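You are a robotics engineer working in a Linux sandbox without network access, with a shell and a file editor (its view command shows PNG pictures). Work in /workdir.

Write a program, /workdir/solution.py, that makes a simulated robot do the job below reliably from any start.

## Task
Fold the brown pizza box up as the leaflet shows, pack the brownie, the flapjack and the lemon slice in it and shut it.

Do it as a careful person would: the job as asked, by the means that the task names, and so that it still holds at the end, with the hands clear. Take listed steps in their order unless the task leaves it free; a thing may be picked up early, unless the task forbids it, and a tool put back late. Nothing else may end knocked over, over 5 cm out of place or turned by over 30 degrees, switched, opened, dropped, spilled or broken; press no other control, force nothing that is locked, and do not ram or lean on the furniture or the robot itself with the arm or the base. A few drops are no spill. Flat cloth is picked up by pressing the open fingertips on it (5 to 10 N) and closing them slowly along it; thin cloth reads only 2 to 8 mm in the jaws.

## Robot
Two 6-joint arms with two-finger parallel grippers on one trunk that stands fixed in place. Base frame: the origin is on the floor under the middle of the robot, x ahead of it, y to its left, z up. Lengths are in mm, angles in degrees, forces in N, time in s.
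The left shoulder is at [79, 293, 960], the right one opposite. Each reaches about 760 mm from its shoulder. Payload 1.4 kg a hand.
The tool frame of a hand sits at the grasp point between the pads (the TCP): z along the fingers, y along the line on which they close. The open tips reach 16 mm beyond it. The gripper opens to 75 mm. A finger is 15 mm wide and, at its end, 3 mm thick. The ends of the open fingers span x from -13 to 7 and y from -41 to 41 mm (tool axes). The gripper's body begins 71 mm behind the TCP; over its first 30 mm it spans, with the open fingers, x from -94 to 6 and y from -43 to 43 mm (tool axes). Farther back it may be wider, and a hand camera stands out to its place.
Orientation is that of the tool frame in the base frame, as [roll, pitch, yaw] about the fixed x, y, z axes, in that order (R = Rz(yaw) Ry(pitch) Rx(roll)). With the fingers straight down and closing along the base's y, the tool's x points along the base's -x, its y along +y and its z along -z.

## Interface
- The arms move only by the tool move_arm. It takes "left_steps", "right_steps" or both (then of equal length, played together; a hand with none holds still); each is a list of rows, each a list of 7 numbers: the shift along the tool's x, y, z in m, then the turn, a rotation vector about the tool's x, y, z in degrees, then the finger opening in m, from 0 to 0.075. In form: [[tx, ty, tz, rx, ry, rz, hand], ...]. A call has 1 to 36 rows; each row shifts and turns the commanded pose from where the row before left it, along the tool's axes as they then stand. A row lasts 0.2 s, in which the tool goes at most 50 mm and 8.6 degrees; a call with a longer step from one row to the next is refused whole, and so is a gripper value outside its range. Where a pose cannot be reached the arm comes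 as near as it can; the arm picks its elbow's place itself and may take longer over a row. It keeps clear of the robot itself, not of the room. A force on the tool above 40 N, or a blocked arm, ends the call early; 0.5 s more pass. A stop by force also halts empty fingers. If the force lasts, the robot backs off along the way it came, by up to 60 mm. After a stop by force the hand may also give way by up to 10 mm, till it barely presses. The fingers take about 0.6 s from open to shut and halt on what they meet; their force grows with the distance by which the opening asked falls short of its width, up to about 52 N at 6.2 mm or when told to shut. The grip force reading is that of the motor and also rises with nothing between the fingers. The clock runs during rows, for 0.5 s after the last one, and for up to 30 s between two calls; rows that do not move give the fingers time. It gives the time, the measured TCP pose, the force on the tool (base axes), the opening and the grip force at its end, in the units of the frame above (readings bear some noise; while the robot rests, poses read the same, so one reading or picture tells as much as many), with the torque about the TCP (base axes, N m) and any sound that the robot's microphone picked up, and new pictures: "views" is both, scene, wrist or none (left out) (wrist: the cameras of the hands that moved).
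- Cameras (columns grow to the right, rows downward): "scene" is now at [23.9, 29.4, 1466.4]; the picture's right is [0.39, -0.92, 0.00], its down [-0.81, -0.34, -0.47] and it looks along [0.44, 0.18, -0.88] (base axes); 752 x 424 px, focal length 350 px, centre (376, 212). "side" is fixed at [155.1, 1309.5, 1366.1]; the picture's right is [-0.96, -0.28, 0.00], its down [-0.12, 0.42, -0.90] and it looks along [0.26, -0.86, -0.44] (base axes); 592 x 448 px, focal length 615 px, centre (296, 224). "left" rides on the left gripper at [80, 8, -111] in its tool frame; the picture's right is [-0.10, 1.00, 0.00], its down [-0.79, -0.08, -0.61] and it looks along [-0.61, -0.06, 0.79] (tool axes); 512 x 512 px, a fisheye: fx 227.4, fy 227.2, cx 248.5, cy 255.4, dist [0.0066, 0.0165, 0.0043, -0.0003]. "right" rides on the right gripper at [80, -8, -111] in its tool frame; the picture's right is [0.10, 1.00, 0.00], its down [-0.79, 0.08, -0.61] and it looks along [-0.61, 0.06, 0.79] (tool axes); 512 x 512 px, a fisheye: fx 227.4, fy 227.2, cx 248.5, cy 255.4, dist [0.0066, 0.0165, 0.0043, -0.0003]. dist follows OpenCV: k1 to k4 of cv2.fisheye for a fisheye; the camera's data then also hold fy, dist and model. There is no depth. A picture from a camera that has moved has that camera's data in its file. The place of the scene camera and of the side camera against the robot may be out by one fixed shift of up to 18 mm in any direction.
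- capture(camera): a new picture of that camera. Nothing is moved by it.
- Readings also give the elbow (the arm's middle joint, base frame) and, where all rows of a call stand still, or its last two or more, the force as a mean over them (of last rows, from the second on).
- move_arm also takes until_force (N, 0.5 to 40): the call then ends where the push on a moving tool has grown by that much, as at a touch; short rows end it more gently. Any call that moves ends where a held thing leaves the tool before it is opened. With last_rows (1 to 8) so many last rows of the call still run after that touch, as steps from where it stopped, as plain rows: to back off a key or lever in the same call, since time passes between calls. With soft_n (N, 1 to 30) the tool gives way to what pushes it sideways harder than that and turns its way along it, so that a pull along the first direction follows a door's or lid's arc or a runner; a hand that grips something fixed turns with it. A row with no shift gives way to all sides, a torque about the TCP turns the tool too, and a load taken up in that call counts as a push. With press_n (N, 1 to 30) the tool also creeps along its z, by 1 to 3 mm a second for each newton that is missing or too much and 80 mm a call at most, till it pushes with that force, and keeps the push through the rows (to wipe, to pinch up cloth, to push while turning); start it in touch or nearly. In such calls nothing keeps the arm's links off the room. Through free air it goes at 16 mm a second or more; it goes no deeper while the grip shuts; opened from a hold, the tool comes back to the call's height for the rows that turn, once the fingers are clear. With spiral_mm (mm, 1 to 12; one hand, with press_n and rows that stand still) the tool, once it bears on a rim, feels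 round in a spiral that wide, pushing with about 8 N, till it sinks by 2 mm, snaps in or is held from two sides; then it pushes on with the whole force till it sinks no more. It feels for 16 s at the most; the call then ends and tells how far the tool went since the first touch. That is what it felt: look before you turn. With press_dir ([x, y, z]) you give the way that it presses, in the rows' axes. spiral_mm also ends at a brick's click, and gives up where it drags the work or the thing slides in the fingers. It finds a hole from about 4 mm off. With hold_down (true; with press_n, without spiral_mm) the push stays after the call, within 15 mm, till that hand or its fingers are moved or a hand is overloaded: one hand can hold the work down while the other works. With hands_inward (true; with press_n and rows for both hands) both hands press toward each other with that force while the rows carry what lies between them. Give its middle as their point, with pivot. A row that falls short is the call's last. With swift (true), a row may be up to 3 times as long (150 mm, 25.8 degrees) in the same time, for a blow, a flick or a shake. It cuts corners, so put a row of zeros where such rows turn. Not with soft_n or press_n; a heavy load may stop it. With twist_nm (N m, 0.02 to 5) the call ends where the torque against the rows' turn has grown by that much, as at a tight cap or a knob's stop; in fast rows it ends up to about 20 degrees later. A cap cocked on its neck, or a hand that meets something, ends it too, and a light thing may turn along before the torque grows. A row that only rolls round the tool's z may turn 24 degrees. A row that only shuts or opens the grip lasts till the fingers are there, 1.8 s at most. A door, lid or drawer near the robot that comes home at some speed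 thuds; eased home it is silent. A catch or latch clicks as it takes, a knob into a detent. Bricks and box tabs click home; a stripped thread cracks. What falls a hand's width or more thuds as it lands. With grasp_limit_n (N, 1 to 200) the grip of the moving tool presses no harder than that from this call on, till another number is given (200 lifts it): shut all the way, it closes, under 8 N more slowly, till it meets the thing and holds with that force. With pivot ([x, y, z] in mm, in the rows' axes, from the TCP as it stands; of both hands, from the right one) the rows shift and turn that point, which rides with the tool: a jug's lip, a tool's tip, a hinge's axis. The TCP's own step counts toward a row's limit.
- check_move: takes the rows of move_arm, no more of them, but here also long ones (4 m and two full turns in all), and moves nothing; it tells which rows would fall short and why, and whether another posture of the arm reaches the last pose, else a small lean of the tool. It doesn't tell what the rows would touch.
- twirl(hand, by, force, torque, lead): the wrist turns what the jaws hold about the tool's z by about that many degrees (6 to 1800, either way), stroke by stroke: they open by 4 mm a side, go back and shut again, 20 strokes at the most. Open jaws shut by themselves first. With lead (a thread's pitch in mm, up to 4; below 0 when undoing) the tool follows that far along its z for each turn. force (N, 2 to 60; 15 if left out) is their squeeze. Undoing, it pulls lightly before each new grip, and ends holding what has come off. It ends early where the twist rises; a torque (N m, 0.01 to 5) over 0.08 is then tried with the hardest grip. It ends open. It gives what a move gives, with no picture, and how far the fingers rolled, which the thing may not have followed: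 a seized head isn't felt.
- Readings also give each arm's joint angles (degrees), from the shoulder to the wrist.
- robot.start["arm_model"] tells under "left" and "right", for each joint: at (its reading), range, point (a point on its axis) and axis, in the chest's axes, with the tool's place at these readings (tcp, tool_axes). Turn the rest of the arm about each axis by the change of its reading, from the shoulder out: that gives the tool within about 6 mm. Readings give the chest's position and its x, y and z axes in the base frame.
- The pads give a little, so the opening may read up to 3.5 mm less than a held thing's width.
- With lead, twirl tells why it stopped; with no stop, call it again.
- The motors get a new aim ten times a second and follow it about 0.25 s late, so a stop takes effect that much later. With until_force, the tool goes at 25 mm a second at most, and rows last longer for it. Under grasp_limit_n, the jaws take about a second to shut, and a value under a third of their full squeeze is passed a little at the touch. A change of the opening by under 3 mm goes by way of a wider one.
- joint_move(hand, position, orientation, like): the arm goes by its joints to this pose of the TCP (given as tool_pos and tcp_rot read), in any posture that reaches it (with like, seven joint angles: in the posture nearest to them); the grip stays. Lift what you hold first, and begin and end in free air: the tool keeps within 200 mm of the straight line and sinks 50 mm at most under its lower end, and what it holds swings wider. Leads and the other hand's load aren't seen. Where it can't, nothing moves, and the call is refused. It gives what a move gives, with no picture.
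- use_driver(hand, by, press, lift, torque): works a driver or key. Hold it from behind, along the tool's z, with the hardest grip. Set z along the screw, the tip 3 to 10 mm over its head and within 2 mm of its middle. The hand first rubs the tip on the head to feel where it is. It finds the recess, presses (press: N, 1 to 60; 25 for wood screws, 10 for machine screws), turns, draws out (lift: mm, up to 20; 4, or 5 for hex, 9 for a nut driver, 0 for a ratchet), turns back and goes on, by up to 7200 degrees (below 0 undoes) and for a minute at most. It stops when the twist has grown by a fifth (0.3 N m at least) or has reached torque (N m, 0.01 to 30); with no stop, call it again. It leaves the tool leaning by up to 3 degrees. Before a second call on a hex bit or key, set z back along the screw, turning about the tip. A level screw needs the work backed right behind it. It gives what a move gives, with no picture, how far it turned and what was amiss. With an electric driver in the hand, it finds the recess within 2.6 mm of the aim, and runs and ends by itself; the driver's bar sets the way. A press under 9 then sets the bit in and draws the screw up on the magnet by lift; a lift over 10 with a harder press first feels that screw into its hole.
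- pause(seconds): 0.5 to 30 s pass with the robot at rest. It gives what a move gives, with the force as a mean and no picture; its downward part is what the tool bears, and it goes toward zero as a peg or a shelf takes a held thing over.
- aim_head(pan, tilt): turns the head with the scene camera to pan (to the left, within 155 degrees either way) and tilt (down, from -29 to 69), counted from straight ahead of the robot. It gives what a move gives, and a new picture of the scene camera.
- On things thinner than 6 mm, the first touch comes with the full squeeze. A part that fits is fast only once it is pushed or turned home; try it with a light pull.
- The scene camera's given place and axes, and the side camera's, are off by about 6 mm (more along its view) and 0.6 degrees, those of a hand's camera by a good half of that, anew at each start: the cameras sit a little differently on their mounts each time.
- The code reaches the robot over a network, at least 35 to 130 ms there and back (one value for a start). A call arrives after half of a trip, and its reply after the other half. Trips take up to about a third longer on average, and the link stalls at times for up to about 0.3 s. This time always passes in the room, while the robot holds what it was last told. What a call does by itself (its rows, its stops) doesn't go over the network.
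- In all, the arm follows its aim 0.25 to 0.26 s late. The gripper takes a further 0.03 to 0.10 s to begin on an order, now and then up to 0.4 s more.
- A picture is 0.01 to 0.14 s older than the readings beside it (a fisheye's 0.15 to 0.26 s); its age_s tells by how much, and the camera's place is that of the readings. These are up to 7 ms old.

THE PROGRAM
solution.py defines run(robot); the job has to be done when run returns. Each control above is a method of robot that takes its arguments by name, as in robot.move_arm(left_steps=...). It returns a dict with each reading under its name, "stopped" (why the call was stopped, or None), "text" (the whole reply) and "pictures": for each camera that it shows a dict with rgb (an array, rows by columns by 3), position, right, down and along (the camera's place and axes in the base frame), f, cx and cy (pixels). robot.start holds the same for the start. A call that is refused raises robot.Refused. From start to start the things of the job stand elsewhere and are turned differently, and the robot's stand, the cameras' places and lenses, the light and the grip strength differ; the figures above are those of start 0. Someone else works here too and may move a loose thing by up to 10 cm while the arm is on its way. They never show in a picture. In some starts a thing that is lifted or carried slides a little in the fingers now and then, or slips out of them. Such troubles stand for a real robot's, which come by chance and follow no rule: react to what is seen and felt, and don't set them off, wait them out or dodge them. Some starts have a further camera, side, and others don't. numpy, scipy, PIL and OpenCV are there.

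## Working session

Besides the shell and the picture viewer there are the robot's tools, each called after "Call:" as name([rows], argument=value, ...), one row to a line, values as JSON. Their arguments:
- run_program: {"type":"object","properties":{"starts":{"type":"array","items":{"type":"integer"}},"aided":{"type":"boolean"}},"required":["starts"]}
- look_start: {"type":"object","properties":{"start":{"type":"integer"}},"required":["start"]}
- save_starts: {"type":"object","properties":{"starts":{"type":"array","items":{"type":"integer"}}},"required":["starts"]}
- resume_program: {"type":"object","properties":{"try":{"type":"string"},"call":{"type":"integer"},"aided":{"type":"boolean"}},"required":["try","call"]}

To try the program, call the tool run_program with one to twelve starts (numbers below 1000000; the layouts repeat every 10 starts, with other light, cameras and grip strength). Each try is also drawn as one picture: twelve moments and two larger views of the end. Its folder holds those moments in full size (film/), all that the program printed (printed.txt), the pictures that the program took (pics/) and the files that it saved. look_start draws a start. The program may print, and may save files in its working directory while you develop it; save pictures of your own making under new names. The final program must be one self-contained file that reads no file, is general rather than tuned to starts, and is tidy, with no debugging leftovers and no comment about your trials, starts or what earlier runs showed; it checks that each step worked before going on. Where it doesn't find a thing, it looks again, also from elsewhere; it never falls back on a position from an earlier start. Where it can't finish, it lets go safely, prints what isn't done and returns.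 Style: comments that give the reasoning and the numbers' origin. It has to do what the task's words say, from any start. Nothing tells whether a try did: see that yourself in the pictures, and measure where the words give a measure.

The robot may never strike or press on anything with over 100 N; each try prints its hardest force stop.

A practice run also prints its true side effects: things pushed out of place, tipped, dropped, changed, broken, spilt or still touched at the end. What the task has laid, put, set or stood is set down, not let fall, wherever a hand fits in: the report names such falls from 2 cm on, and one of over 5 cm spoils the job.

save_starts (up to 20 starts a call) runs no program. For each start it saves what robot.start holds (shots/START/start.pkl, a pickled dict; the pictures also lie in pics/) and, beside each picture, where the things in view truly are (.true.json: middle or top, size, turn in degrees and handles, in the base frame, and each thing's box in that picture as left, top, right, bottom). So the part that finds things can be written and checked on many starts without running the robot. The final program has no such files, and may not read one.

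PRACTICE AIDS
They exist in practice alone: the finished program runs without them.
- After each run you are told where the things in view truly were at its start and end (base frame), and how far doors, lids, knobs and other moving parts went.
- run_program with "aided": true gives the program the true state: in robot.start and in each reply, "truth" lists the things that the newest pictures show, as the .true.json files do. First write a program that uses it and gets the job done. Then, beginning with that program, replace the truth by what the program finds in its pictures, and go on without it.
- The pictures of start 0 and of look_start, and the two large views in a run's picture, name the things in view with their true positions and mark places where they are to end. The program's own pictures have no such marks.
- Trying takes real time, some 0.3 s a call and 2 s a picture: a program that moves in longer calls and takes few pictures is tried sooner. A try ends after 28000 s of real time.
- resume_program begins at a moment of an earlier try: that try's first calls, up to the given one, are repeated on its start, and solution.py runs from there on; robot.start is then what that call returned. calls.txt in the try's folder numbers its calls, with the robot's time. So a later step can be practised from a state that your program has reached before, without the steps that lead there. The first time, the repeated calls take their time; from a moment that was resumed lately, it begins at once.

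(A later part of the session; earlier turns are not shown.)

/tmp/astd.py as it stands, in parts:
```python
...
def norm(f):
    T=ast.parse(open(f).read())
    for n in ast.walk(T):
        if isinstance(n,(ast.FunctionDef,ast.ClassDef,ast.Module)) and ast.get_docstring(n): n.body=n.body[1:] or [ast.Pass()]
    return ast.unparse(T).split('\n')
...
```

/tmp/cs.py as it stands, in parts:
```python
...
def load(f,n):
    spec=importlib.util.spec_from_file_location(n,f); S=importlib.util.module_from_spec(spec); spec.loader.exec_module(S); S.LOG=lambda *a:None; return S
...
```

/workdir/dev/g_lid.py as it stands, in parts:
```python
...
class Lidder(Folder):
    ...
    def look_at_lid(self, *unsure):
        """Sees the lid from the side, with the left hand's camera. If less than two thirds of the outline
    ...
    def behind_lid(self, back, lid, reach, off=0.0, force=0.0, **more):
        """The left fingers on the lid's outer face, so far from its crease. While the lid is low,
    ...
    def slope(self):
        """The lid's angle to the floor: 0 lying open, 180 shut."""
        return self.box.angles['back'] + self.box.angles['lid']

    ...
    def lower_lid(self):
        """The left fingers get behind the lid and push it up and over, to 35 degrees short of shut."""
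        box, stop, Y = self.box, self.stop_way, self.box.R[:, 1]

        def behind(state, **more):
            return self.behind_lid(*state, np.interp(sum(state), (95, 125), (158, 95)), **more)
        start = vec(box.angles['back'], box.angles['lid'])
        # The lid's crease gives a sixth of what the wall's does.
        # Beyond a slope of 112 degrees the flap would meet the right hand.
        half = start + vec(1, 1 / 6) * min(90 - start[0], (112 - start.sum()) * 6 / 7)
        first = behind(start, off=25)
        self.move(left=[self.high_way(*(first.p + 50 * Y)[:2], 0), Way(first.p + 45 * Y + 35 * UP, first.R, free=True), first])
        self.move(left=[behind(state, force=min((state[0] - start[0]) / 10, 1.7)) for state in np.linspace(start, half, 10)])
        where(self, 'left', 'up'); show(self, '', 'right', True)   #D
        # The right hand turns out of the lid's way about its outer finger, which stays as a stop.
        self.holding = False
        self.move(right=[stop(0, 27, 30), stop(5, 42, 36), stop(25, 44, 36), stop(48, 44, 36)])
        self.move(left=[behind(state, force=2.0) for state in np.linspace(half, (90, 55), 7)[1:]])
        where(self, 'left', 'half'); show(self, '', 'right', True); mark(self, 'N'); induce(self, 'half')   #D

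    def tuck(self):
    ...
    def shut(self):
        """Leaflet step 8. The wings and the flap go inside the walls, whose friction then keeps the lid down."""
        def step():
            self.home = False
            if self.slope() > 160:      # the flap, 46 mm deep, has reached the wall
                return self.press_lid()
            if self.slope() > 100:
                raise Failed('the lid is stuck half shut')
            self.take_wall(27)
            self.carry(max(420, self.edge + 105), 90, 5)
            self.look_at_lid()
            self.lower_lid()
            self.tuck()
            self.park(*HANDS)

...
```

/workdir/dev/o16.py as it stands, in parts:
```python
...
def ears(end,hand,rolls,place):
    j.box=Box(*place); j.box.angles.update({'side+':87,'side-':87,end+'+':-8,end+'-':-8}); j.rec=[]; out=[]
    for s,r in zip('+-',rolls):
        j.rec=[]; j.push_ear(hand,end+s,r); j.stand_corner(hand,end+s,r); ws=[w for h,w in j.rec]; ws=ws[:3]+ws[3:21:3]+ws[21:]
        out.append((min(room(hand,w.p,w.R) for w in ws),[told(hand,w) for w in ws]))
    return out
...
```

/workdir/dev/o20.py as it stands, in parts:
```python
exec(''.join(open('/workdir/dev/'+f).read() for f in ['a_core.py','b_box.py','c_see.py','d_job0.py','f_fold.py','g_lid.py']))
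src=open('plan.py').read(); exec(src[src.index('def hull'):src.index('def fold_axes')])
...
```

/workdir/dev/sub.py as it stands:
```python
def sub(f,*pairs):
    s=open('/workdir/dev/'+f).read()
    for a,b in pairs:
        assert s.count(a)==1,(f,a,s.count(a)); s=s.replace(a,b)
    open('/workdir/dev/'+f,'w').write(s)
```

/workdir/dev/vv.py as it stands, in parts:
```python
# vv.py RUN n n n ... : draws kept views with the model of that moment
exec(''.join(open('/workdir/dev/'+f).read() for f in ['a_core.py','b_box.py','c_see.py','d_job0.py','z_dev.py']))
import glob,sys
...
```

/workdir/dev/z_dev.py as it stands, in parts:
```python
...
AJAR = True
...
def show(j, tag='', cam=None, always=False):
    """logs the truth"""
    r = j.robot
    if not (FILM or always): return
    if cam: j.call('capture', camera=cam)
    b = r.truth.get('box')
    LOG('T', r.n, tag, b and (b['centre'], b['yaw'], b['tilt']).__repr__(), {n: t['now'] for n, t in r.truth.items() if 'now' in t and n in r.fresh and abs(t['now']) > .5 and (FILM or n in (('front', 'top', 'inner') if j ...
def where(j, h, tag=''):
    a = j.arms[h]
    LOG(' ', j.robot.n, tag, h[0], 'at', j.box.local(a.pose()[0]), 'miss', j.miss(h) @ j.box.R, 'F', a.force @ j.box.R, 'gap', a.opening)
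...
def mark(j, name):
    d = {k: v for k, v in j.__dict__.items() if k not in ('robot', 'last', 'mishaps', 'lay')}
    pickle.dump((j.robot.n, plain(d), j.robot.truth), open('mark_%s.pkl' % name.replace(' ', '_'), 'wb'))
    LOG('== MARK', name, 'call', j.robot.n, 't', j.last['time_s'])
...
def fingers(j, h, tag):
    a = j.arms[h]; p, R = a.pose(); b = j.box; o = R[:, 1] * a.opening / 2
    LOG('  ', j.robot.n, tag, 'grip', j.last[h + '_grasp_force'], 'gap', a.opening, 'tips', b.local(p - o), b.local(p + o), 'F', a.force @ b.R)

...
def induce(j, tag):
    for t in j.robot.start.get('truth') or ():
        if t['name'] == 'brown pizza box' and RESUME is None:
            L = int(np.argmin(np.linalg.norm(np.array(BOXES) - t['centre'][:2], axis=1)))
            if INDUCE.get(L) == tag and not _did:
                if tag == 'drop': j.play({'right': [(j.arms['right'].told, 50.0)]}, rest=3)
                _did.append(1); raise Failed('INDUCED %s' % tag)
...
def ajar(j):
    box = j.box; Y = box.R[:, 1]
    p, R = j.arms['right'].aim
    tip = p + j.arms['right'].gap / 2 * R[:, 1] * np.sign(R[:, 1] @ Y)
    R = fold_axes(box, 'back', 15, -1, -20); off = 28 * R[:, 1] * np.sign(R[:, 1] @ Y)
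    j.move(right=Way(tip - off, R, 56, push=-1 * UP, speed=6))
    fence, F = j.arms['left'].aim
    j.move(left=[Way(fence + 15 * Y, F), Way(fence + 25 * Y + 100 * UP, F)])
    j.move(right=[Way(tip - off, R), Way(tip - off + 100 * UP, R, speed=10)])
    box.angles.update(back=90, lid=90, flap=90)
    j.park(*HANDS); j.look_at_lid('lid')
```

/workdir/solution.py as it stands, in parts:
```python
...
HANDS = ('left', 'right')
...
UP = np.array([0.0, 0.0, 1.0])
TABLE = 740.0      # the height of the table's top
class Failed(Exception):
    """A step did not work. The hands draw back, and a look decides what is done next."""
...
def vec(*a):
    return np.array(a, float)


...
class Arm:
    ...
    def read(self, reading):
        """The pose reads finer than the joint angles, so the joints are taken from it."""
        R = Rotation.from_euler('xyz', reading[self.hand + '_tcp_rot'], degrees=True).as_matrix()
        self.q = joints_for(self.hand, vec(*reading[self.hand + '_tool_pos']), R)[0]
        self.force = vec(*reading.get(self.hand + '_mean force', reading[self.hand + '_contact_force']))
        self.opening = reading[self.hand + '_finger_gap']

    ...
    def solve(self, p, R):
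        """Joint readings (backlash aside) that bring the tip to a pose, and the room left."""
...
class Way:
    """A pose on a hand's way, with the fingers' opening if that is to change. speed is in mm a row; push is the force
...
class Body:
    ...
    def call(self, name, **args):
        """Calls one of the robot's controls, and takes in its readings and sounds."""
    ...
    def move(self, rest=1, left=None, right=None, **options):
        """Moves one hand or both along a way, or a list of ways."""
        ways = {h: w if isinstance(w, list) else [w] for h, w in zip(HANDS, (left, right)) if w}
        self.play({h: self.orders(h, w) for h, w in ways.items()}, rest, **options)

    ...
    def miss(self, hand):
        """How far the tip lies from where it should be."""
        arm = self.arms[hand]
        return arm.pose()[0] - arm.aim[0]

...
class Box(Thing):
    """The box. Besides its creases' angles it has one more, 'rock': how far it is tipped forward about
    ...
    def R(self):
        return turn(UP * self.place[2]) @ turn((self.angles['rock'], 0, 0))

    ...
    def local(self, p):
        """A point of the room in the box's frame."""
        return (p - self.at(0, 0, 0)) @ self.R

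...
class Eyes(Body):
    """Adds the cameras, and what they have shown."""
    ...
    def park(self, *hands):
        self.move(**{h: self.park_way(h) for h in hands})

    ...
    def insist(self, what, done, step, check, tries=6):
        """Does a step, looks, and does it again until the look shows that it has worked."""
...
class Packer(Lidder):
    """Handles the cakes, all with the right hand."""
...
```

```bash
cd /workdir; cut -c1-230 runs/092_start86895/log.txt
```

```text
   fit 361 434
V 500 lid [417.3  96.6   6. ] err [-2.2  9.  -0.2] front 90/ top 80/82 inner 100/ back 63/51 lid 34/46 flap 90/76 side+ 90/89 fe+ 90/ be+ 90/87 wing+ 89/89 side- 90/89 fe- 90/90 be- 90/88 wing- 89/90
   confirm [  3.5 -12.    0.1] [ 2.8 -4.2 -0.1] [319, 295, 226]
      settle [-3.4 -3.7 -4. ]
      settle [-1.7 -2.5 -1.6]
      settle [0.7 2.7 0.2]
   508 wall grip 57.9 gap 8.6 tips [ -9.8 -97.8  28.5] [ -9.7 -89.2  28.5] F [-2.9 -3.2  1.6]
   fit 290 364
   fit 290 364
V 511 lid [418.5  93.9   5.7] err [-0.   2.3  0.4] front 90/90 top 80/82 inner 100/98 back 51/ lid 44/46 flap 90/76 side+ 90/89 fe+ 90/90 be+ 90/ wing+ 89/ side- 90/89 fe- 90/90 be- 90/88 wing- 89/90
  513 up l at [ -2.5  73.6 161.9] miss [-2.5 -2.4 -0.9] F [-0.5  0.4  2.2] gap 0.0
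T 514  ([425.0, 88.0, 742.0], 5.0, 0) {'lid': 54.8, 'flap': 76.2}
  516 half l at [ 36.   33.  141.2] miss [36.  12.3 31. ] F [-1.3 13.2 16.1] gap 0.0
T 517  ([457.0, 66.0, 741.0], -9.0, 0) {'back': 64.7, 'lid': 58.6, 'flap': 76.1}
== MARK N call 517 t 1106.8
      settle [  8.7 -16.7 -11.5]
      settle [ 4.  -9.4 -9.7]
      settle [-7.8 18.5 12.3]
   525 astride grip 0.0 gap 49.0 tips [ -3.3 -85.6 103.3] [ -3.  -39.7 120.3] F [-3.9 -3.4  0.4]
T 526  ([410.0, -24.0, 741.0], -12.0, 0) {'back': 48.7, 'lid': 44.2, 'flap': 110.8}
  527 fence l at [ -3.5 103.4  24.9] miss [-3.5 -1.6 -0.1] F [-5.   2.4  0.3] gap 0.0
T 528  ([411.0, -26.0, 741.0], -12.0, 0) {'back': 49.1, 'lid': 41.7, 'flap': 76.7}
== MARK O call 528 t 1120.6
    63 95 push [ 0.   0.  -1.2] miss [-5.3 -1.7 -7. ] L [-0.8 -2.9 -2.5]
    63 99 push [ 0.  -0.3 -0.2] miss [-1.9 -1.6 -1.9] L [-0.5 -1.8 -2.3]
    63 104 push [ 0.2 -0.1 -0.2] miss [-0.9 -0.6 -1.1] L [-0.5 -1.8 -2.3]
    63 109 push [ 0.3 -0.1 -0.1] miss [ 0.2  0.8 -0.1] L [ 0.6 -0.9 -1.2]
    63 113 push [ 0.1 -0.3  0.1] miss [ 0.2 -0.4  0.6] L [ 0.9 -0.5 -0.2]
    63 118 push [ 0.2 -0.1 -0.1] miss [-0.7 -0.5 -0.4] L [ 0.6  0.  -0.2]
    63 118 push [ 0.4  0.  -0.2] miss [-0.4  0.4  0.1] L [ 0.5 -0.8  0. ]
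    67 118 push [ 0.4 -0.  -0.2] miss [-0.2 -1.3 -0.7] L [ 0.5 -0.7  0.1]
    71 116 push [ 0.5  0.3 -0.3] miss [-0.  -0.6 -0.7] L [ 0.4 -1.1  0.1]
    75 113 push [ 0.5  0.4 -0.3] miss [-0.6 -0.2 -0.6] L [ 0.4 -1.2  0.2]
    78 110 push [ 0.6  0.4 -0.3] miss [-0.6  0.5  0.6] L [ 0.4 -1.2  0.3]
    80 108 push [ 0.7  0.5 -0.4] miss [-0.3 -0.4  0.6] L [ 0.5 -1.   0.4]
   540 in grip 0.0 gap 41.8 tips [ -0.3 -82.3  51.3] [ -0.3 -54.5  82.5] F [-0.7 -0.   3. ]
== MARK P call 540 t 1135.1
   541 free grip 0.1 gap 55.7 tips [ -11.  -112.6   53.2] [-11.1 -58.5  66.2] F [-4.6 -4.   0.4]
   542 home grip 0.1 gap 55.8 tips [ -24.5 -123.8   13.6] [-23.9 -69.   24. ] F [-0.6 -0.8  3.1]
   fit 85 327
   fit 307 362
V 548 lid [406.  -16.5 -11.4] err [1.  7.  0.4] front 90/90 top 80/82 inner 100/97 back 55/49 lid 36/42 flap 90/77 side+ 90/ fe+ 90/ be+ 90/87 wing+ 89/88 side- 90/ fe- 90/90 be- 90/89 wing- 89/88
   confirm [-3.  -8.   0.3] [-1.4 -1.   0.1] [287, 239, 233]
      settle [-4.9  4.8 -3.3]
      settle [1.9 0.7 0.7]
      settle [-3.7  2.  -2.6]
   556 wall grip 58.0 gap 8.6 tips [-10.3 -99.7  28. ] [-10.2 -91.1  28. ] F [-0.4  0.7  0.1]
   fit 318 370
   fit 318 370
V 559 lid [418.4  94.3   5.8] err [-1.1  2.6  0.6] front 90/90 top 80/82 inner 100/98 back 51/ lid 39/42 flap 90/77 side+ 90/89 fe+ 90/90 be+ 90/ wing+ 89/ side- 90/89 fe- 90/90 be- 90/89 wing- 89/88
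  561 up l at [ -3.4  69.  163.1] miss [-3.4 -2.9 -1.3] F [-0.2  1.9  2.3] gap 0.1
T 562  ([426.0, 89.0, 741.0], 5.0, 0) {'lid': 55.9, 'flap': 76.4}
  564 half l at [ 37.2  30.8 146. ] miss [37.2 10.1 35.8] F [ 0.2 12.8 15. ] gap 0.1
T 565  ([459.0, 68.0, 741.0], -9.0, 0) {'back': 64.9, 'lid': 58.5, 'flap': 76.3}
== MARK N call 565 t 1192.0
      settle [  7.1 -17.7 -10.5]
      settle [ 1.9 -2.3 -1.8]
      settle [ 1.9 -4.1 -0.5]
   573 astride grip 0.0 gap 49.1 tips [ -7.4 -90.6 101.6] [ -6.8 -44.2 117.8] F [-4.2 -5.1  1.1]
T 574  ([429.0, 1.0, 741.0], -11.0, 0) {'back': 46.5, 'lid': 69.1, 'flap': 143.0}
  575 fence l at [ -2.7 102.8  24.4] miss [-2.7 -2.2 -0.6] F [-4.1  2.3  1.7] gap 0.1
T 576  ([428.0, 0.0, 741.0], -11.0, 0) {'back': 50.7, 'lid': 46.4, 'flap': 80.7}
== MARK O call 576 t 1205.6
    63 95 push [ 0.   0.  -1.2] miss [-5.5 -2.4 -7.1] L [ 0.2 -4.3 -1. ]
    63 99 push [ 0.1 -0.2 -0.3] miss [-1.6  0.5 -1.1] L [-0.2 -2.7 -1.7]
    63 104 push [ 0.2 -0.3 -0.1] miss [-1.1 -0.8 -0.6] L [-0.6 -1.2 -1.9]
    63 109 push [ 0.3 -0.1 -0.2] miss [ 1.1 -0.9  1.3] L [-0.8 -1.6 -1.8]
    63 113 push [ 0.4  0.2 -0.6] miss [-0.8  0.3  0.1] L [-0.7 -1.4 -1.7]
    63 118 push [ 0.5  0.2 -0.7] miss [-2.5 -0.6 -1.7] L [-0.6 -1.4 -1.6]
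    63 118 push [ 0.8  0.4 -0.7] miss [-1.4  0.  -1.3] L [-1.1 -1.3 -1.4]
    67 118 push [ 0.9  0.3 -0.5] miss [ 2.1 -1.8 -0.1] L [-0.8 -0.5 -0.4]
    71 116 push [ 0.7  0.6 -0.6] miss [-0.2  0.4 -1.5] L [-0.8 -1.  -0.3]
    75 113 push [ 0.5  0.1 -0.1] miss [ 1.   0.2 -0.2] L [0.4 1.1 0.2]
    78 110 push [ 0.2 -0.2  0.2] miss [0.7 0.1 0.5] L [0.3 1.6 0.5]
    80 108 push [ 0.1 -0.2  0.2] miss [ 0.3 -0.1  0.7] L [0.4 1.6 0.5]
   588 in grip 0.0 gap 41.0 tips [  0.2 -81.6  51.7] [  0.4 -54.5  82.5] F [-0.3  0.   2.7]
== MARK P call 588 t 1222.7
   589 free grip 0.0 gap 56.1 tips [ -12.9 -112.    53.4] [-13.  -57.3  65.9] F [-3.8 -3.7  0.8]
   590 home grip 0.0 gap 56.1 tips [ -18.2 -115.5   24.1] [-18.2 -60.7  35.9] F [1.3 0.3 7.6]
   fit 285 403
   fit 323 382
V 596 lid [422.1  10.8 -10.2] err [0.1 8.2 0.5] front 90/90 top 80/82 inner 100/ back 58/51 lid 40/46 flap 90/81 side+ 90/ fe+ 90/ be+ 90/87 wing+ 89/88 side- 90/89 fe- 90/90 be- 90/89 wing- 89/88
   confirm [-0.7 -9.5  0.1] [ 0.7 -2.6 -0.1] [324, 291, 287]
      settle [ 0.7 -3.5 -1.9]
      settle [-0.4  5.1  0.7]
   603 wall grip 57.8 gap 8.7 tips [ -8.5 -99.4  26.4] [ -8.4 -90.7  26.3] F [-0.6 -0.3  3.4]
   fit 342 410
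   fit 341 410
V 606 lid [416.4  94.9   5.8] err [-1.2  3.3  0.6] front 90/90 top 80/82 inner 100/99 back 55/ lid 39/45 flap 90/81 side+ 90/89 fe+ 90/90 be+ 90/ wing+ 89/ side- 90/89 fe- 90/90 be- 90/89 wing- 89/88
  608 up l at [ -2.7  68.8 162.5] miss [-2.7 -2.9 -2. ] F [1.5 1.6 2. ] gap 0.3
T 609  ([424.0, 90.0, 742.0], 5.0, 0) {'lid': 56.0, 'flap': 80.4}
  611 half l at [ 38.4  31.  145.8] miss [38.4 10.3 35.6] F [ 0.  13.2 15.6] gap 0.3
T 612  ([457.0, 68.0, 741.0], -10.0, 0) {'back': 64.8, 'lid': 58.6, 'flap': 80.4}
== MARK N call 612 t 1278.8
      settle [  3.8 -14.3 -11. ]
      settle [  4.  -13.3  -9.5]
      settle [-6.2  2.  -5.8]
   620 astride grip 0.1 gap 49.0 tips [ -8.  -87.8 101.4] [ -7.7 -41.8 118.2] F [-5.5 -4.9  1.6]
T 621  ([433.0, -1.0, 741.0], -10.0, 0) {'back': 46.9, 'lid': 68.3, 'flap': 145.7}
  622 fence l at [ -1.8 102.5  23.7] miss [-1.8 -2.6 -1.3] F [-4.1  2.   0.9] gap 0.3
T 623  ([432.0, -1.0, 741.0], -9.0, 0) {'back': 50.4, 'lid': 46.2, 'flap': 83.4}
== MARK O call 623 t 1292.2
    63 95 push [ 0.   0.  -1.2] miss [-4.7 -3.5 -6.5] L [ 1.1 -4.5 -0.9]
    63 99 push [ 0.1  0.1 -0.5] miss [-2.7  0.  -0.6] L [ 0.1 -3.9 -1.8]
    63 104 push [ 0.5  0.2 -0.7] miss [-0.4  1.1  0.5] L [-0. -3. -2.]
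    63 109 push [ 0.5  0.1 -0.7] miss [-0.9 -0.6 -0.3] L [-0.1 -1.3 -2.1]
    63 113 push [ 0.7  0.2 -0.9] miss [ 0.2 -0.6  0.1] L [-0.7 -1.2 -2.1]
    63 118 push [ 0.7  0.4 -1. ] miss [-1.1 -0.2 -0.3] L [-0.6 -0.4 -2.1]
    63 118 push [ 0.9  0.5 -1.1] miss [-0.9 -0.7 -0.2] L [-0.7 -0.5 -2. ]
    67 118 push [ 1.1  0.8 -1.3] miss [ 0.2 -0.6 -3.8] L [-1.9 -0.7 -2. ]
    71 116 push [ 0.6  0.1 -0.3] miss [ 0.3 -0.4  0.3] L [-1.2  1.2 -2. ]
    75 113 push [ 0.6  0.3 -0.4] miss [-0.2  0.4  0.9] L [-1.6  0.7 -1.9]
    78 110 push [ 0.8  0.4 -0.6] miss [-0.4 -0.1 -1. ] L [-1.8  0.8 -1.7]
    80 108 push [ 0.7  0.3 -0.4] miss [-0.4  0.2  0.5] L [-1.6  1.1 -1.7]
   635 in grip 0.1 gap 41.6 tips [ -0.5 -81.5  51.2] [ -0.3 -54.   82.5] F [ 0.1 -0.6  1.8]
== MARK P call 635 t 1307.6
   636 free grip 0.1 gap 55.6 tips [ -12.  -111.    54.8] [-12.6 -56.9  67.8] F [-5.1 -3.5 -0.4]
   637 home grip 0.1 gap 55.5 tips [ -19.7 -117.4   24.1] [-19.9 -63.1  35.5] F [-0.1 -1.1  6.7]
   fit 313 377
   fit 324 380
V 643 lid [426.2   8.2  -9. ] err [ 0.3  6.5 -0.2] front 90/90 top 80/82 inner 100/ back 56/50 lid 42/46 flap 90/83 side+ 90/ fe+ 90/ be+ 90/87 wing+ 89/87 side- 90/89 fe- 90/90 be- 90/89 wing- 89/87
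   confirm [-0.4 -8.9  0.3] [ 0.7 -2.6  0. ] [322, 295, 298]
      settle [-8.9  6.6 -1. ]
      settle [ 4.8 -3.   1.1]
      settle [-2.9  5.4 -1.9]
      settle [ 1.4 -2.5 -1.7]
      settle [-3.   3.1 -0.5]
      settle [ 3.5 -4.2  0.7]
   654 wall grip 58.1 gap 8.8 tips [-13.8 -97.9  25.1] [-13.8 -89.1  25.1] F [3.3 1.9 0. ]
   fit 316 361
   fit 316 361
V 657 lid [419.1  92.8   5.7] err [-0.4  2.1  0.4] front 90/90 top 80/82 inner 100/98 back 51/ lid 43/45 flap 90/83 side+ 90/89 fe+ 90/90 be+ 90/ wing+ 89/ side- 90/89 fe- 90/90 be- 90/89 wing- 89/87
  659 up l at [ -2.4  72.5 160.9] miss [-2.4 -2.5 -2.3] F [-0.4  0.1  3.2] gap 0.2
T 660  ([426.0, 88.0, 742.0], 5.0, 0) {'lid': 55.7, 'flap': 83.2}
  662 half l at [ 36.4  33.2 142.5] miss [36.4 12.5 32.3] F [ 0.1 12.8 15.4] gap 0.2
T 663  ([459.0, 66.0, 741.0], -9.0, 0) {'back': 64.9, 'lid': 58.5, 'flap': 83.1}
== MARK N call 663 t 1368.0
      settle [  3.5 -12.3  -7.9]
      settle [ 2.1 -9.6 -8. ]
      settle [-8.2 -1.1 -7. ]
   671 astride grip 0.1 gap 48.5 tips [ -9.3 -93.1 107.8] [ -8.4 -47.5 124.1] F [-7.5 -7.   2.5]
T 672  ([443.0, 22.0, 741.0], -7.0, 0) {'back': 65.9, 'lid': 57.5, 'flap': 144.6}
  673 fence l at [  0.  101.1  24.8] miss [ 0.  -3.9 -0.2] F [-5.2  1.7  0.7] gap 0.2
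T 674  ([443.0, 22.0, 741.0], -6.0, 0) {'back': 50.0, 'lid': 46.0, 'flap': 84.7}
== MARK O call 674 t 1381.6
    63 95 push [ 0.   0.  -1.2] miss [-5.1 -4.9 -5.7] L [ 1.8 -5.1  0.1]
    63 99 push [ 0.4  0.5 -0.9] miss [-1.2  0.6 -0.6] L [ 2.  -5.1  0.2]
    63 104 push [ 0.4  0.3 -0.8] miss [-0.6 -0.2  0.1] L [ 0.8 -3.9 -0. ]
    63 109 push [ 0.6  0.5 -1. ] miss [ 0.  -0.4  0.1] L [ 1.1 -3.2  0. ]
    63 113 push [ 0.6  0.6 -1.1] miss [-0.5  0.1 -0.9] L [ 1.2 -3.   0.1]
    63 118 push [ 0.6  0.4 -0.9] miss [ 0.1 -0.3 -0.4] L [-0.9 -0.2 -0.5]
    63 118 push [ 0.5  0.4 -0.8] miss [ 0.1 -0.4 -0.3] L [-1.3  0.  -0.4]
    67 118 push [ 0.5  0.4 -0.8] miss [-1.4 -0.4 -0. ] L [-1.3  0.3 -0.4]
    71 116 push [ 0.8  0.8 -1.1] miss [-0.3  0.3  0.3] L [-1.4 -0.2 -0.3]
    75 113 push [ 0.9  0.7 -1.1] miss [ 0.6  0.2 -0. ] L [-1.   0.1 -0.3]
    78 110 push [ 0.7  0.5 -0.9] miss [ 0.2  0.2 -0.1] L [-0.9  0.1 -0.2]
    80 108 push [ 0.6  0.4 -0.8] miss [-0.8 -0.7 -0.6] L [-0.6  0.5 -0.2]
   686 in grip 0.1 gap 41.8 tips [ -1.  -82.6  50.1] [ -0.5 -54.8  81.3] F [-0.4  0.4  2.2]
== MARK P call 686 t 1397.2
   687 free grip 0.2 gap 55.9 tips [  -9.9 -110.9   57.3] [-10.  -56.6  70.5] F [-5.2 -3.9  0.7]
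   688 home grip 0.0 gap 55.6 tips [ -19.2 -117.9   24.2] [-19.1 -63.6  35.8] F [ 0.1 -0.2  6. ]
   fit 328 375
   fit 328 375
V 694 lid [436.4  31.5  -6.4] err [-0.4  6.9 -0.6] front 90/ top 80/82 inner 100/ back 55/50 lid 43/46 flap 90/85 side+ 90/89 fe+ 90/ be+ 90/87 wing+ 89/87 side- 90/89 fe- 90/90 be- 90/89 wing- 89/87
   confirm [ 0.7 -9.4  0.6] [ 1.8 -1.9  0.2] [340, 340, 331]
      settle [ 1.7 -2.1  2.6]
      settle [-1.5  5.7  0. ]
      settle [-2.3 -0.9 -2.4]
   702 wall grip 57.2 gap 9.0 tips [ -9.5 -99.2  26.4] [ -9.5 -90.2  26.3] F [ 2.4  3.3 -0. ]
   fit 316 362
   fit 316 362
V 705 lid [416.7  92.4   5.5] err [-0.8  1.8  0.3] front 90/90 top 80/82 inner 100/99 back 50/ lid 44/ flap 90/85 side+ 90/89 fe+ 90/90 be+ 90/87 wing+ 89/ side- 90/89 fe- 90/90 be- 90/89 wing- 89/87
  707 up l at [ -2.7  72.8 160.6] miss [-2.7 -2.9 -2.4] F [-0.1  1.3  2.5] gap 0.0
T 708  ([424.0, 88.0, 742.0], 5.0, 0) {'lid': 55.7, 'flap': 84.5}
  710 half l at [ 39.4  32.2 143.5] miss [39.4 11.4 33.3] F [-0.4 13.6 15.6] gap 0.0
T 711  ([458.0, 66.0, 741.0], -9.0, 0) {'back': 64.7, 'lid': 58.6, 'flap': 84.4}
== MARK N call 711 t 1453.5
      settle [  3.9 -11.9  -4.9]
      settle [ 4.2 -8.9 -5.3]
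   718 astride grip 0.0 gap 49.3 tips [ -5.7 -90.7 111.1] [ -4.9 -44.4 128. ] F [-5.9 -7.5  3.5]
T 719  ([436.0, 17.0, 741.0], -9.0, 0) {'back': 62.5, 'lid': 58.8, 'flap': 147.0}
  720 fence l at [ -1.9 103.1  24.5] miss [-1.9 -2.  -0.5] F [-3.4  1.9  1.1] gap 0.0
T 721  ([436.0, 17.0, 741.0], -8.0, 0) {'back': 50.2, 'lid': 46.1, 'flap': 86.2}
== MARK O call 721 t 1465.8
    63 95 push [ 0.   0.  -1.2] miss [-4.1 -2.4 -4.8] L [ 2.6 -4.   0.2]
    63 99 push [ 0.2  0.1 -0.7] miss [-0.6 -0.1 -0.4] L [ 0.7 -3.6 -1. ]
    63 104 push [ 0.2  0.1 -0.7] miss [-1.1  0.2 -0.8] L [ 0.8 -2.4 -1.2]
    63 109 push [ 0.3 -0.  -0.6] miss [-0.2 -1.3 -0.5] L [ 0.3 -2.  -1.5]
    63 113 push [ 0.4  0.2 -0.7] miss [-0.7  0.1 -0.7] L [ 0.3 -2.2 -1.2]
    63 118 push [ 0.4  0.2 -0.6] miss [0.3 0.4 1.3] L [-1.3 -0.2 -1.3]
    63 118 push [ 0.5  0.3 -0.9] miss [-1.  -0.  -0.3] L [-1.3 -0.2 -1.4]
    67 118 push [ 0.6  0.4 -1. ] miss [-0.8 -1.6 -1.4] L [-1.7 -0.5 -1.3]
    71 116 push [ 0.8  0.7 -1.1] miss [-0.4 -1.2 -1.3] L [-1.6 -0.5 -1.3]
    75 113 push [ 0.9  0.9 -1. ] miss [ 0.1 -0.5 -1.6] L [-1.3 -0.8 -1. ]
    78 110 push [ 0.7  0.7 -0.7] miss [-0.2  1.6  1. ] L [-1.1 -0.6 -0.9]
    80 108 push [ 0.6  0.3 -0.6] miss [ 0.9 -0.   1.3] L [-0.8  1.1 -0.9]
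   733 in grip 0.0 gap 42.0 tips [  1.  -81.9  51.9] [  0.9 -54.2  83.4] F [-0.1  1.3  2.8]
== MARK P call 733 t 1481.9
   734 free grip 0.1 gap 55.8 tips [  -7.6 -107.5   59.8] [ -8.1 -53.3  73.2] F [-2.7 -2.1  1.5]
   735 home grip 0.0 gap 55.7 tips [ -19.5 -116.4   24.1] [-19.6 -61.9  35.8] F [-0.2  0.1  6.6]
   fit 342 387
   fit 346 392
V 741 lid [430.1  22.2  -7.9] err [ 0.2  2.5 -0.2] front 90/90 top 80/82 inner 100/ back 52/50 lid 45/46 flap 90/86 side+ 90/ fe+ 90/ be+ 90/87 wing+ 89/87 side- 90/89 fe- 90/90 be- 90/88 wing- 89/86
   confirm [ 0.3 -4.8  0. ] [ 0.3 -4.9  0. ] [366, 366, 328]
      settle [ 2.3 -4.  -2. ]
      settle [-2.6 10.1  1.3]
      settle [3.4 0.3 0.4]
      settle [-4.4  0.4 -1.2]
      settle [3.4 6.5 2.7]
   751 wall grip 58.2 gap 8.7 tips [ -11.2 -101.    24.9] [-11.2 -92.3  24.9] F [-0.8 -0.5  1. ]
   fit 308 357
   fit 308 357
V 754 lid [415.9  90.8   5.5] err [-0.6  1.2  0.3] front 90/90 top 80/82 inner 100/98 back 50/ lid 45/45 flap 90/86 side+ 90/89 fe+ 90/90 be+ 90/ wing+ 89/ side- 90/89 fe- 90/90 be- 90/88 wing- 89/86
  756 up l at [ -2.1  72.9 160.6] miss [-2.1 -3.7 -1.9] F [0.2 1.2 3.1] gap 0.0
T 757  ([423.0, 87.0, 742.0], 5.0, 0) {'lid': 55.8, 'flap': 86.0}
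  759 half l at [ 38.   32.1 142.6] miss [38.  11.4 32.4] F [-1.  14.1 16.8] gap 0.0
T 760  ([457.0, 64.0, 741.0], -9.0, 0) {'back': 65.5, 'lid': 58.0, 'flap': 85.9}
== MARK N call 760 t 1541.6
      settle [  4.  -11.6  -6.3]
      settle [ 4.1 -9.4 -6.2]
      settle [-1.9 16.8 11.8]
   768 astride grip 0.1 gap 49.1 tips [ -4.  -85.8 105.8] [ -3.7 -39.8 123. ] F [-5.5 -5.3  1.3]
T 769  ([409.0, -21.0, 741.0], -14.0, 0) {'back': 51.3, 'lid': 48.8, 'flap': 136.3}
  770 fence l at [ -0.6 102.7  23.8] miss [-0.6 -2.3 -1.2] F [-3.6  1.9  1.3] gap 0.0
T 771  ([410.0, -22.0, 741.0], -14.0, 0) {'back': 47.7, 'lid': 44.4, 'flap': 86.1}
== MARK O call 771 t 1555.0
    63 95 push [ 0.   0.  -1.2] miss [-4.7 -2.7 -7.1] L [ 1.5 -3.3 -0.6]
    63 99 push [-0.  -0.2 -0.2] miss [-0.   0.  -0.2] L [ 1.8 -3.1 -0.5]
    63 104 push [-0.  -0.2 -0.1] miss [-0.7  0.6  0.4] L [ 3.  -2.4 -0.2]
    63 109 push [ 0.1 -0.2 -0.3] miss [-1.8 -0.7 -2.1] L [ 3.  -2.2 -0.3]
    63 113 push [ 0.2 -0.2 -0.1] miss [-0.  -0.2  0.7] L [ 3.  -2.1 -0.2]
    63 118 push [ 0.3 -0.  -0.3] miss [0.4 0.1 2.2] L [ 1.1 -1.4 -0.4]
    63 118 push [ 0.6  0.4 -0.9] miss [0.9 0.1 2.6] L [ 1.1 -1.6 -0.3]
    67 118 push [ 0.8  0.7 -1.4] miss [-0.2 -0.9 -3.3] L [ 1.  -1.8 -0.3]
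    71 116 push [ 0.4  0.3 -0.7] miss [-0.3  1.3  0.6] L [ 0.8 -1.4 -0.3]
    75 113 push [ 0.3 -0.  -0.6] miss [ 0.5 -0.4  0.8] L [-1.1  0.9 -0.4]
    78 110 push [ 0.5  0.3 -0.8] miss [-0.2 -0.6 -0. ] L [-0.9  0.3 -0.5]
    80 108 push [ 0.6  0.5 -1. ] miss [-0.6 -0.7  0.1] L [-0.8  0.2 -0.3]
   783 in grip 0.1 gap 40.6 tips [ -0.6 -82.2  51.3] [ -0.6 -55.1  81.5] F [-0.2  1.3  2.3]
== MARK P call 783 t 1570.5
   784 free grip 0.1 gap 55.6 tips [ -10.7 -111.    57.7] [-10.8 -57.   70.7] F [-4.7 -3.2  1.4]
   785 home grip 0.1 gap 55.6 tips [ -24.3 -123.3   16.1] [-23.9 -68.7  26.7] F [-1.6 -1.1  3.5]
   fit 91 322
   fit 324 369
V 791 lid [404.  -17.6 -13.3] err [-0.   1.9  0.4] front 90/90 top 80/82 inner 100/ back 49/47 lid 43/44 flap 90/86 side+ 90/ fe+ 90/ be+ 90/87 wing+ 89/86 side- 90/89 fe- 90/90 be- 90/89 wing- 89/86
!! shut the lid shutting the lid did not work
```

```bash
cd /workdir; grep -h " half l at" runs/07[5-9]*/log.txt runs/08*/log.txt | sed -E 's/.*miss \[([^]]*)\].*/\1/' | python3 -c "
import sys,numpy as np
m=np.array([[float(x) for x in l.split()] for l in sys.stdin]); n=np.sort(np.linalg.norm(m,axis=1)); print(len(n), n[len(n)//2].round(1), n[-6:].round(1))"
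cd dev; PYTHONPATH=.:$PYTHONPATH python3 - <<'E'
from sub import sub
sub('g_lid.py',
("""        \"\"\"The left fingers get behind the lid and push it up and over, to 35 degrees short of shut.\"\"\"
        box, stop, Y = self.box, self.stop_way, self.box.R[:, 1]

        def behind(state, **more):
            return self.behind_lid(*state, np.interp(sum(state), (95, 125), (158, 95)), **more)
        start = vec(box.angles['back'], box.angles['lid'])
""",
"""        \"\"\"The left fingers get behind the lid and push it up and over, to 35 degrees short of shut. A lid that has
        sprung open again is already bent, and bent any more its wings would land on the back ears. So that one is
        pushed 15 mm from its crease, at less than half the lever, till the wall is upright.\"\"\"
        box, stop, Y = self.box, self.stop_way, self.box.R[:, 1]
        start = vec(box.angles['back'], box.angles['lid'])
        bent = start[1] > 30

        def behind(state, force=0.0, **more):
            reach = 15 if bent else np.interp(sum(state), (95, 125), (158, 95))
            return self.behind_lid(*state, reach, force=force * (2.4 if bent else 1), **more)
"""),
("""        self.move(left=[behind(state, force=2.0) for state in np.linspace(half, (90, 55), 7)[1:]])
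        where(self, 'left', 'half'); show(self, '', 'right', True); mark(self, 'N'); induce(self, 'half')   #D
""",
"""        if bent:
            self.move(left=[behind(state, force=2.0, speed=5) for state in np.linspace(half, (90, start[1]), 7)[1:]])
            where(self, 'left', 'upright'); show(self, '', 'right', True)   #D
            self.move(left=self.behind_lid(90, 55, 95, force=2.0, speed=10))
        else:
            self.move(left=[behind(state, force=2.0) for state in np.linspace(half, (90, 55), 7)[1:]])
        where(self, 'left', 'half'); show(self, '', 'right', True); mark(self, 'N'); induce(self, 'half')   #D
        if np.linalg.norm(self.miss('left')) > 30:
            raise Failed('the lid does not come over')
"""),
("""            if self.slope() > 100:
                raise Failed('the lid is stuck half shut')
""",
"""            if self.slope() > 110:
                raise Failed('the lid is stuck half shut')
            self.box.angles['flap'] = min(self.box.angles['flap'], 76)      # what it springs back to after a tuck
"""))
s=open('z_dev.py').read()
s=s.replace("    fence, F = j.arms['left'].aim\n","    fence, F = j.arms['left'].aim\n    if AJAR == 2:\n        tip[2] = TABLE + 60\n        j.move(right=[Way(tip - off, R, push=-1.5 * UP, speed=4)]); fingers(j, 'right', 'ajar'); show(j, '', 'scene', True); j.call('pause', seconds=10)\n")
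s=s.replace("    j.park(*HANDS); j.look_at_lid('lid')\n","    j.park(*HANDS); j.look_at_lid('lid')\n    ins = j.insist\n    Packer.insist = lambda s, *a: Eyes.insist(s, *a[:4], 2)\n")
s=s.replace("    ins = j.insist\n","")
open('z_dev.py','w').write(s)
E
cat > /tmp/chk.py <<'E'
import sys; sys.path.insert(0,'/workdir')
import solution as S, numpy as np, pickle
class Rb: start=pickle.load(open('/workdir/shots/0/start.pkl','rb')); Refused=KeyError
j=S.Packer(Rb()); j.box=S.Box(420,90,5)
for st in ((51,46),(65,48),(78,46),(90,46)):
    w=j.behind_lid(*st,15); q,r=j.arms['left'].solve(w.p,w.R); print(st, j.box.local(w.p).round(), (w.R[:,2]@j.box.R).round(2), q.round(), round(r))
E
cd ..; ./mkall -r 087_start86895 P; (cd tmp; python3 /tmp/chk.py)
```

```text
55 6.5 [11.3 11.8 13.6 16.5 68.4 71.7]
resume 087_start86895 call 494
(51, 46) [  0. 131.  56.] [ 0.3 -0.6 -0.8] [ -6.  27. 123.  12.  52.  10.] 50
(65, 48) [  0. 116.  63.] [ 0.3 -0.6 -0.7] [ -4.  26. 124.  11.  52.  13.] 50
(78, 46) [  0. 102.  66.] [ 0.3 -0.6 -0.7] [ -3.  25. 124.   9.  51.  16.] 49
(90, 46) [-0. 88. 66.] [ 0.3 -0.7 -0.7] [ -1.  26. 125.   6.  51.  19.] 49
```

Call:
resume_program(try="087_start86895", call=494, aided=true)

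```text
start 86895: the program ran to its end; ended at 1185 s after 62 calls; force stops 0; side effects: none; picture: runs/093_start86895/film.png
truly, at the start (base frame, mm): brown pizza box middle [479.0, 292.0, 741.0], turned 21.0 degrees; brownie middle [408.0, -150.0, 750.0], turned -4.0 degrees; brown pizza box inside top [479.0, 294.0, 743.0], turned 21.0 degrees; flapjack middle [396.0, -24.0, 750.0], turned -55.0 degrees; lemon slice middle [528.0, -44.0, 750.0], turned 160.0 degrees; brown pizza box left side middle [369.0, 250.0, 741.0], turned to 0.0 degrees (shut 90.0, open 0.0); brown pizza box left back ear middle [325.0, 365.0, 741.0], turned to 0.0 degrees (shut 90.0, open 0.0); brown pizza box left front ear middle [413.0, 136.0, 741.0], turned to -0.0 degrees (shut 90.0, open 0.0); brown pizza box back wall middle [435.0, 407.0, 741.0], turned to -0.0 degrees (shut 90.0, open 0.0); brown pizza box front wall middle [523.0, 177.0, 741.0], turned to -0.0 degrees (shut 90.0, open 0.0); brown pizza box wall top middle [534.0, 149.0, 741.0], turned to -0.0 degrees (shut 90.0, open 0.0); brown pizza box left lid wing middle [291.0, 482.0, 741.0], turned to 0.0 degrees (shut 90.0, open 0.0); brown pizza box inner wall middle [544.0, 122.0, 741.0], turned to -0.0 degrees (shut 90.0, open 0.0); brown pizza box right side middle [590.0, 334.0, 741.0], turned to 0.0 degrees (shut 90.0, open 0.0); brown pizza box lid middle [393.0, 518.0, 741.0], turned to 0.0 degrees (shut 90.0, open 0.0); brown pizza box right back ear middle [546.0, 449.0, 741.0], turned to 0.0 degrees (shut 90.0, open 0.0)
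truly, at the end (base frame, mm): brown pizza box middle [427.0, 85.0, 741.0], turned 5.0 degrees; brown pizza box left back ear middle [357.0, 173.0, 768.0], turned to 89.5 degrees (shut 90.0, open 0.0); brown pizza box back wall middle [418.0, 182.0, 768.0], turned to 87.9 degrees (shut 90.0, open 0.0); brown pizza box lid middle [426.0, 92.0, 791.0], turned to 94.2 degrees (shut 90.0, open 0.0); brown pizza box left lid wing middle [339.0, 82.0, 770.0], turned to 89.5 degrees (shut 90.0, open 0.0); brown pizza box left side middle [335.0, 77.0, 768.0], turned to 89.6 degrees (shut 90.0, open 0.0); brown pizza box right side middle [518.0, 93.0, 768.0], turned to 89.6 degrees (shut 90.0, open 0.0); brown pizza box wall top middle [435.0, -8.0, 795.0], turned to 82.0 degrees (shut 90.0, open 0.0); brown pizza box inner wall middle [434.0, -4.0, 769.0], turned to 97.2 degrees (shut 90.0, open 0.0); brown pizza box front wall middle [435.0, -11.0, 768.0], turned to 89.5 degrees (shut 90.0, open 0.0)
truly, parts that move: brown pizza box left side turns from 90 (shut) to 0 (open) degrees: 0 at the start, 0 to 89.6 on the way, 89.6 at the end; brown pizza box left back ear turns from 90 (shut) to 0 (open) degrees: 0 at the start, 0 to 90 on the way, 89.5 at the end; brown pizza box left front ear turns from 90 (shut) to 0 (open) degrees: -0 at the start, -0 to 89.6 on the way, 89.6 at the end; brown pizza box back wall turns from 90 (shut) to 0 (open) degrees: -0 at the start, -0 to 90.5 on the way, 87.9 at the end; brown pizza box front wall turns from 90 (shut) to 0 (open) degrees: -0 at the start, -0 to 89.7 on the way, 89.5 at the end; brown pizza box wall top turns from 90 (shut) to 0 (open) degrees: -0 at the start, -0 to 82.4 on the way, 82 at the end; brown pizza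 box left lid wing turns from 90 (shut) to 0 (open) degrees: 0 at the start, 0 to 89.5 on the way, 89.5 at the end; brown pizza box inner wall turns from 90 (shut) to 0 (open) degrees: -0 at the start, -0 to 98.3 on the way, 97.2 at the end
The box is folded, packed and shut.
```

```bash
cd /workdir; grep -v "settle\| push \[" runs/093_start86895/log.txt | sed -E 's/side\+ .*//' | cut -c1-170 | head -60
```

```text
   fit 363 433
V 500 lid [418.4  96.3   6.3] err [-1.1  8.7  0.1] front 90/90 top 80/82 inner 100/97 back 64/51 lid 33/46 flap 90/76 
   confirm [  1.5 -11.7  -0.1] [ 0.8 -2.6 -0.6] [293, 311, 275]
   509 wall grip 57.9 gap 8.7 tips [-10.1 -99.8  26. ] [-10.1 -91.1  25.9] F [1.4 1.1 3.7]
   fit 333 402
   fit 333 402
V 512 lid [417.4  95.1   6.1] err [-1.2  3.5  0.8] front 90/90 top 80/82 inner 100/98 back 52/49 lid 44/45 flap 76/76 
  514 up l at [ -4.8 110.9  59.7] miss [-4.8 -4.7 -3.9] F [ 4.   2.8 -1.5] gap 0.0
T 515  ([426.0, 89.0, 741.0], 5.0, 0) {'back': 71.3, 'lid': 45.5}
  517 upright l at [-7.5 88.4 60.6] miss [-7.5 -0.3 -5.6] F [-0.3  2.5  2.3] gap 0.0
T 518  ([425.0, 89.0, 741.0], 5.0, 0) {'back': 90.5, 'lid': 51.6, 'flap': 76.2}
  519 half l at [ -4.4  22.  101.4] miss [-4.4  1.2 -8.8] F [-0.7  1.5 -2.4] gap 0.0
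T 520  ([426.0, 85.0, 741.0], 5.0, 0) {'back': 88.7, 'lid': 59.4, 'flap': 76.0}
== MARK N call 520 t 1111.1
   527 astride grip 0.2 gap 53.7 tips [ -5.2 -95.8 105.3] [ -4.6 -43.3 116.9] F [-5.8 -4.   0.4]
T 528  ([426.0, 85.0, 741.0], 5.0, 0) {'back': 86.6, 'lid': 69.8, 'flap': 76.0}
  529 fence l at [ -1.3 101.4  24.8] miss [-1.3 -3.6 -0.2] F [-3.5  1.7  0.6] gap 0.0
T 530  ([426.0, 85.0, 741.0], 5.0, 0) {'back': 86.2, 'lid': 70.0, 'flap': 76.0}
== MARK O call 530 t 1123.7
   542 in grip 0.9 gap 41.6 tips [  0.7 -80.6  52.2] [  0.7 -53.2  83.4] F [-0.3 -0.4  3.7]
== MARK P call 542 t 1139.8
   543 free grip 0.1 gap 56.7 tips [  -5.  -110.5   56.7] [ -5.1 -55.5  70.7] F [-4.6 -2.8  1.3]
   544 home grip 0.2 gap 56.7 tips [  -8.1 -112.9   35.4] [ -8.2 -57.8  48.9] F [-1.1 -1.7 11.3]
   fit 341 342
V 550 lid [419.2  89.2   5.3] err [-1.4  1.6  0.1] front 90/90 top 80/82 inner 100/97 back 90/88 lid 89/94 flap 90/86 
  552 lid pressed r at [-10.7 -46.   49.3] miss [-10.7   0.8  -0.1] F [ 0.1 -0.2 13.7] gap 0.0
T 553  ([427.0, 85.0, 741.0], 5.0, 0) {'back': 88.0, 'lid': 94.1, 'flap': 85.8}
   fit 326 327
V 556 lid [418.9  89.6   5.3] err [-1.7  2.   0.1] front 90/90 top 80/82 inner 100/97 back 90/88 lid 89/94 flap 90/86 
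== MARK K10 call 556 t 1184.9
```

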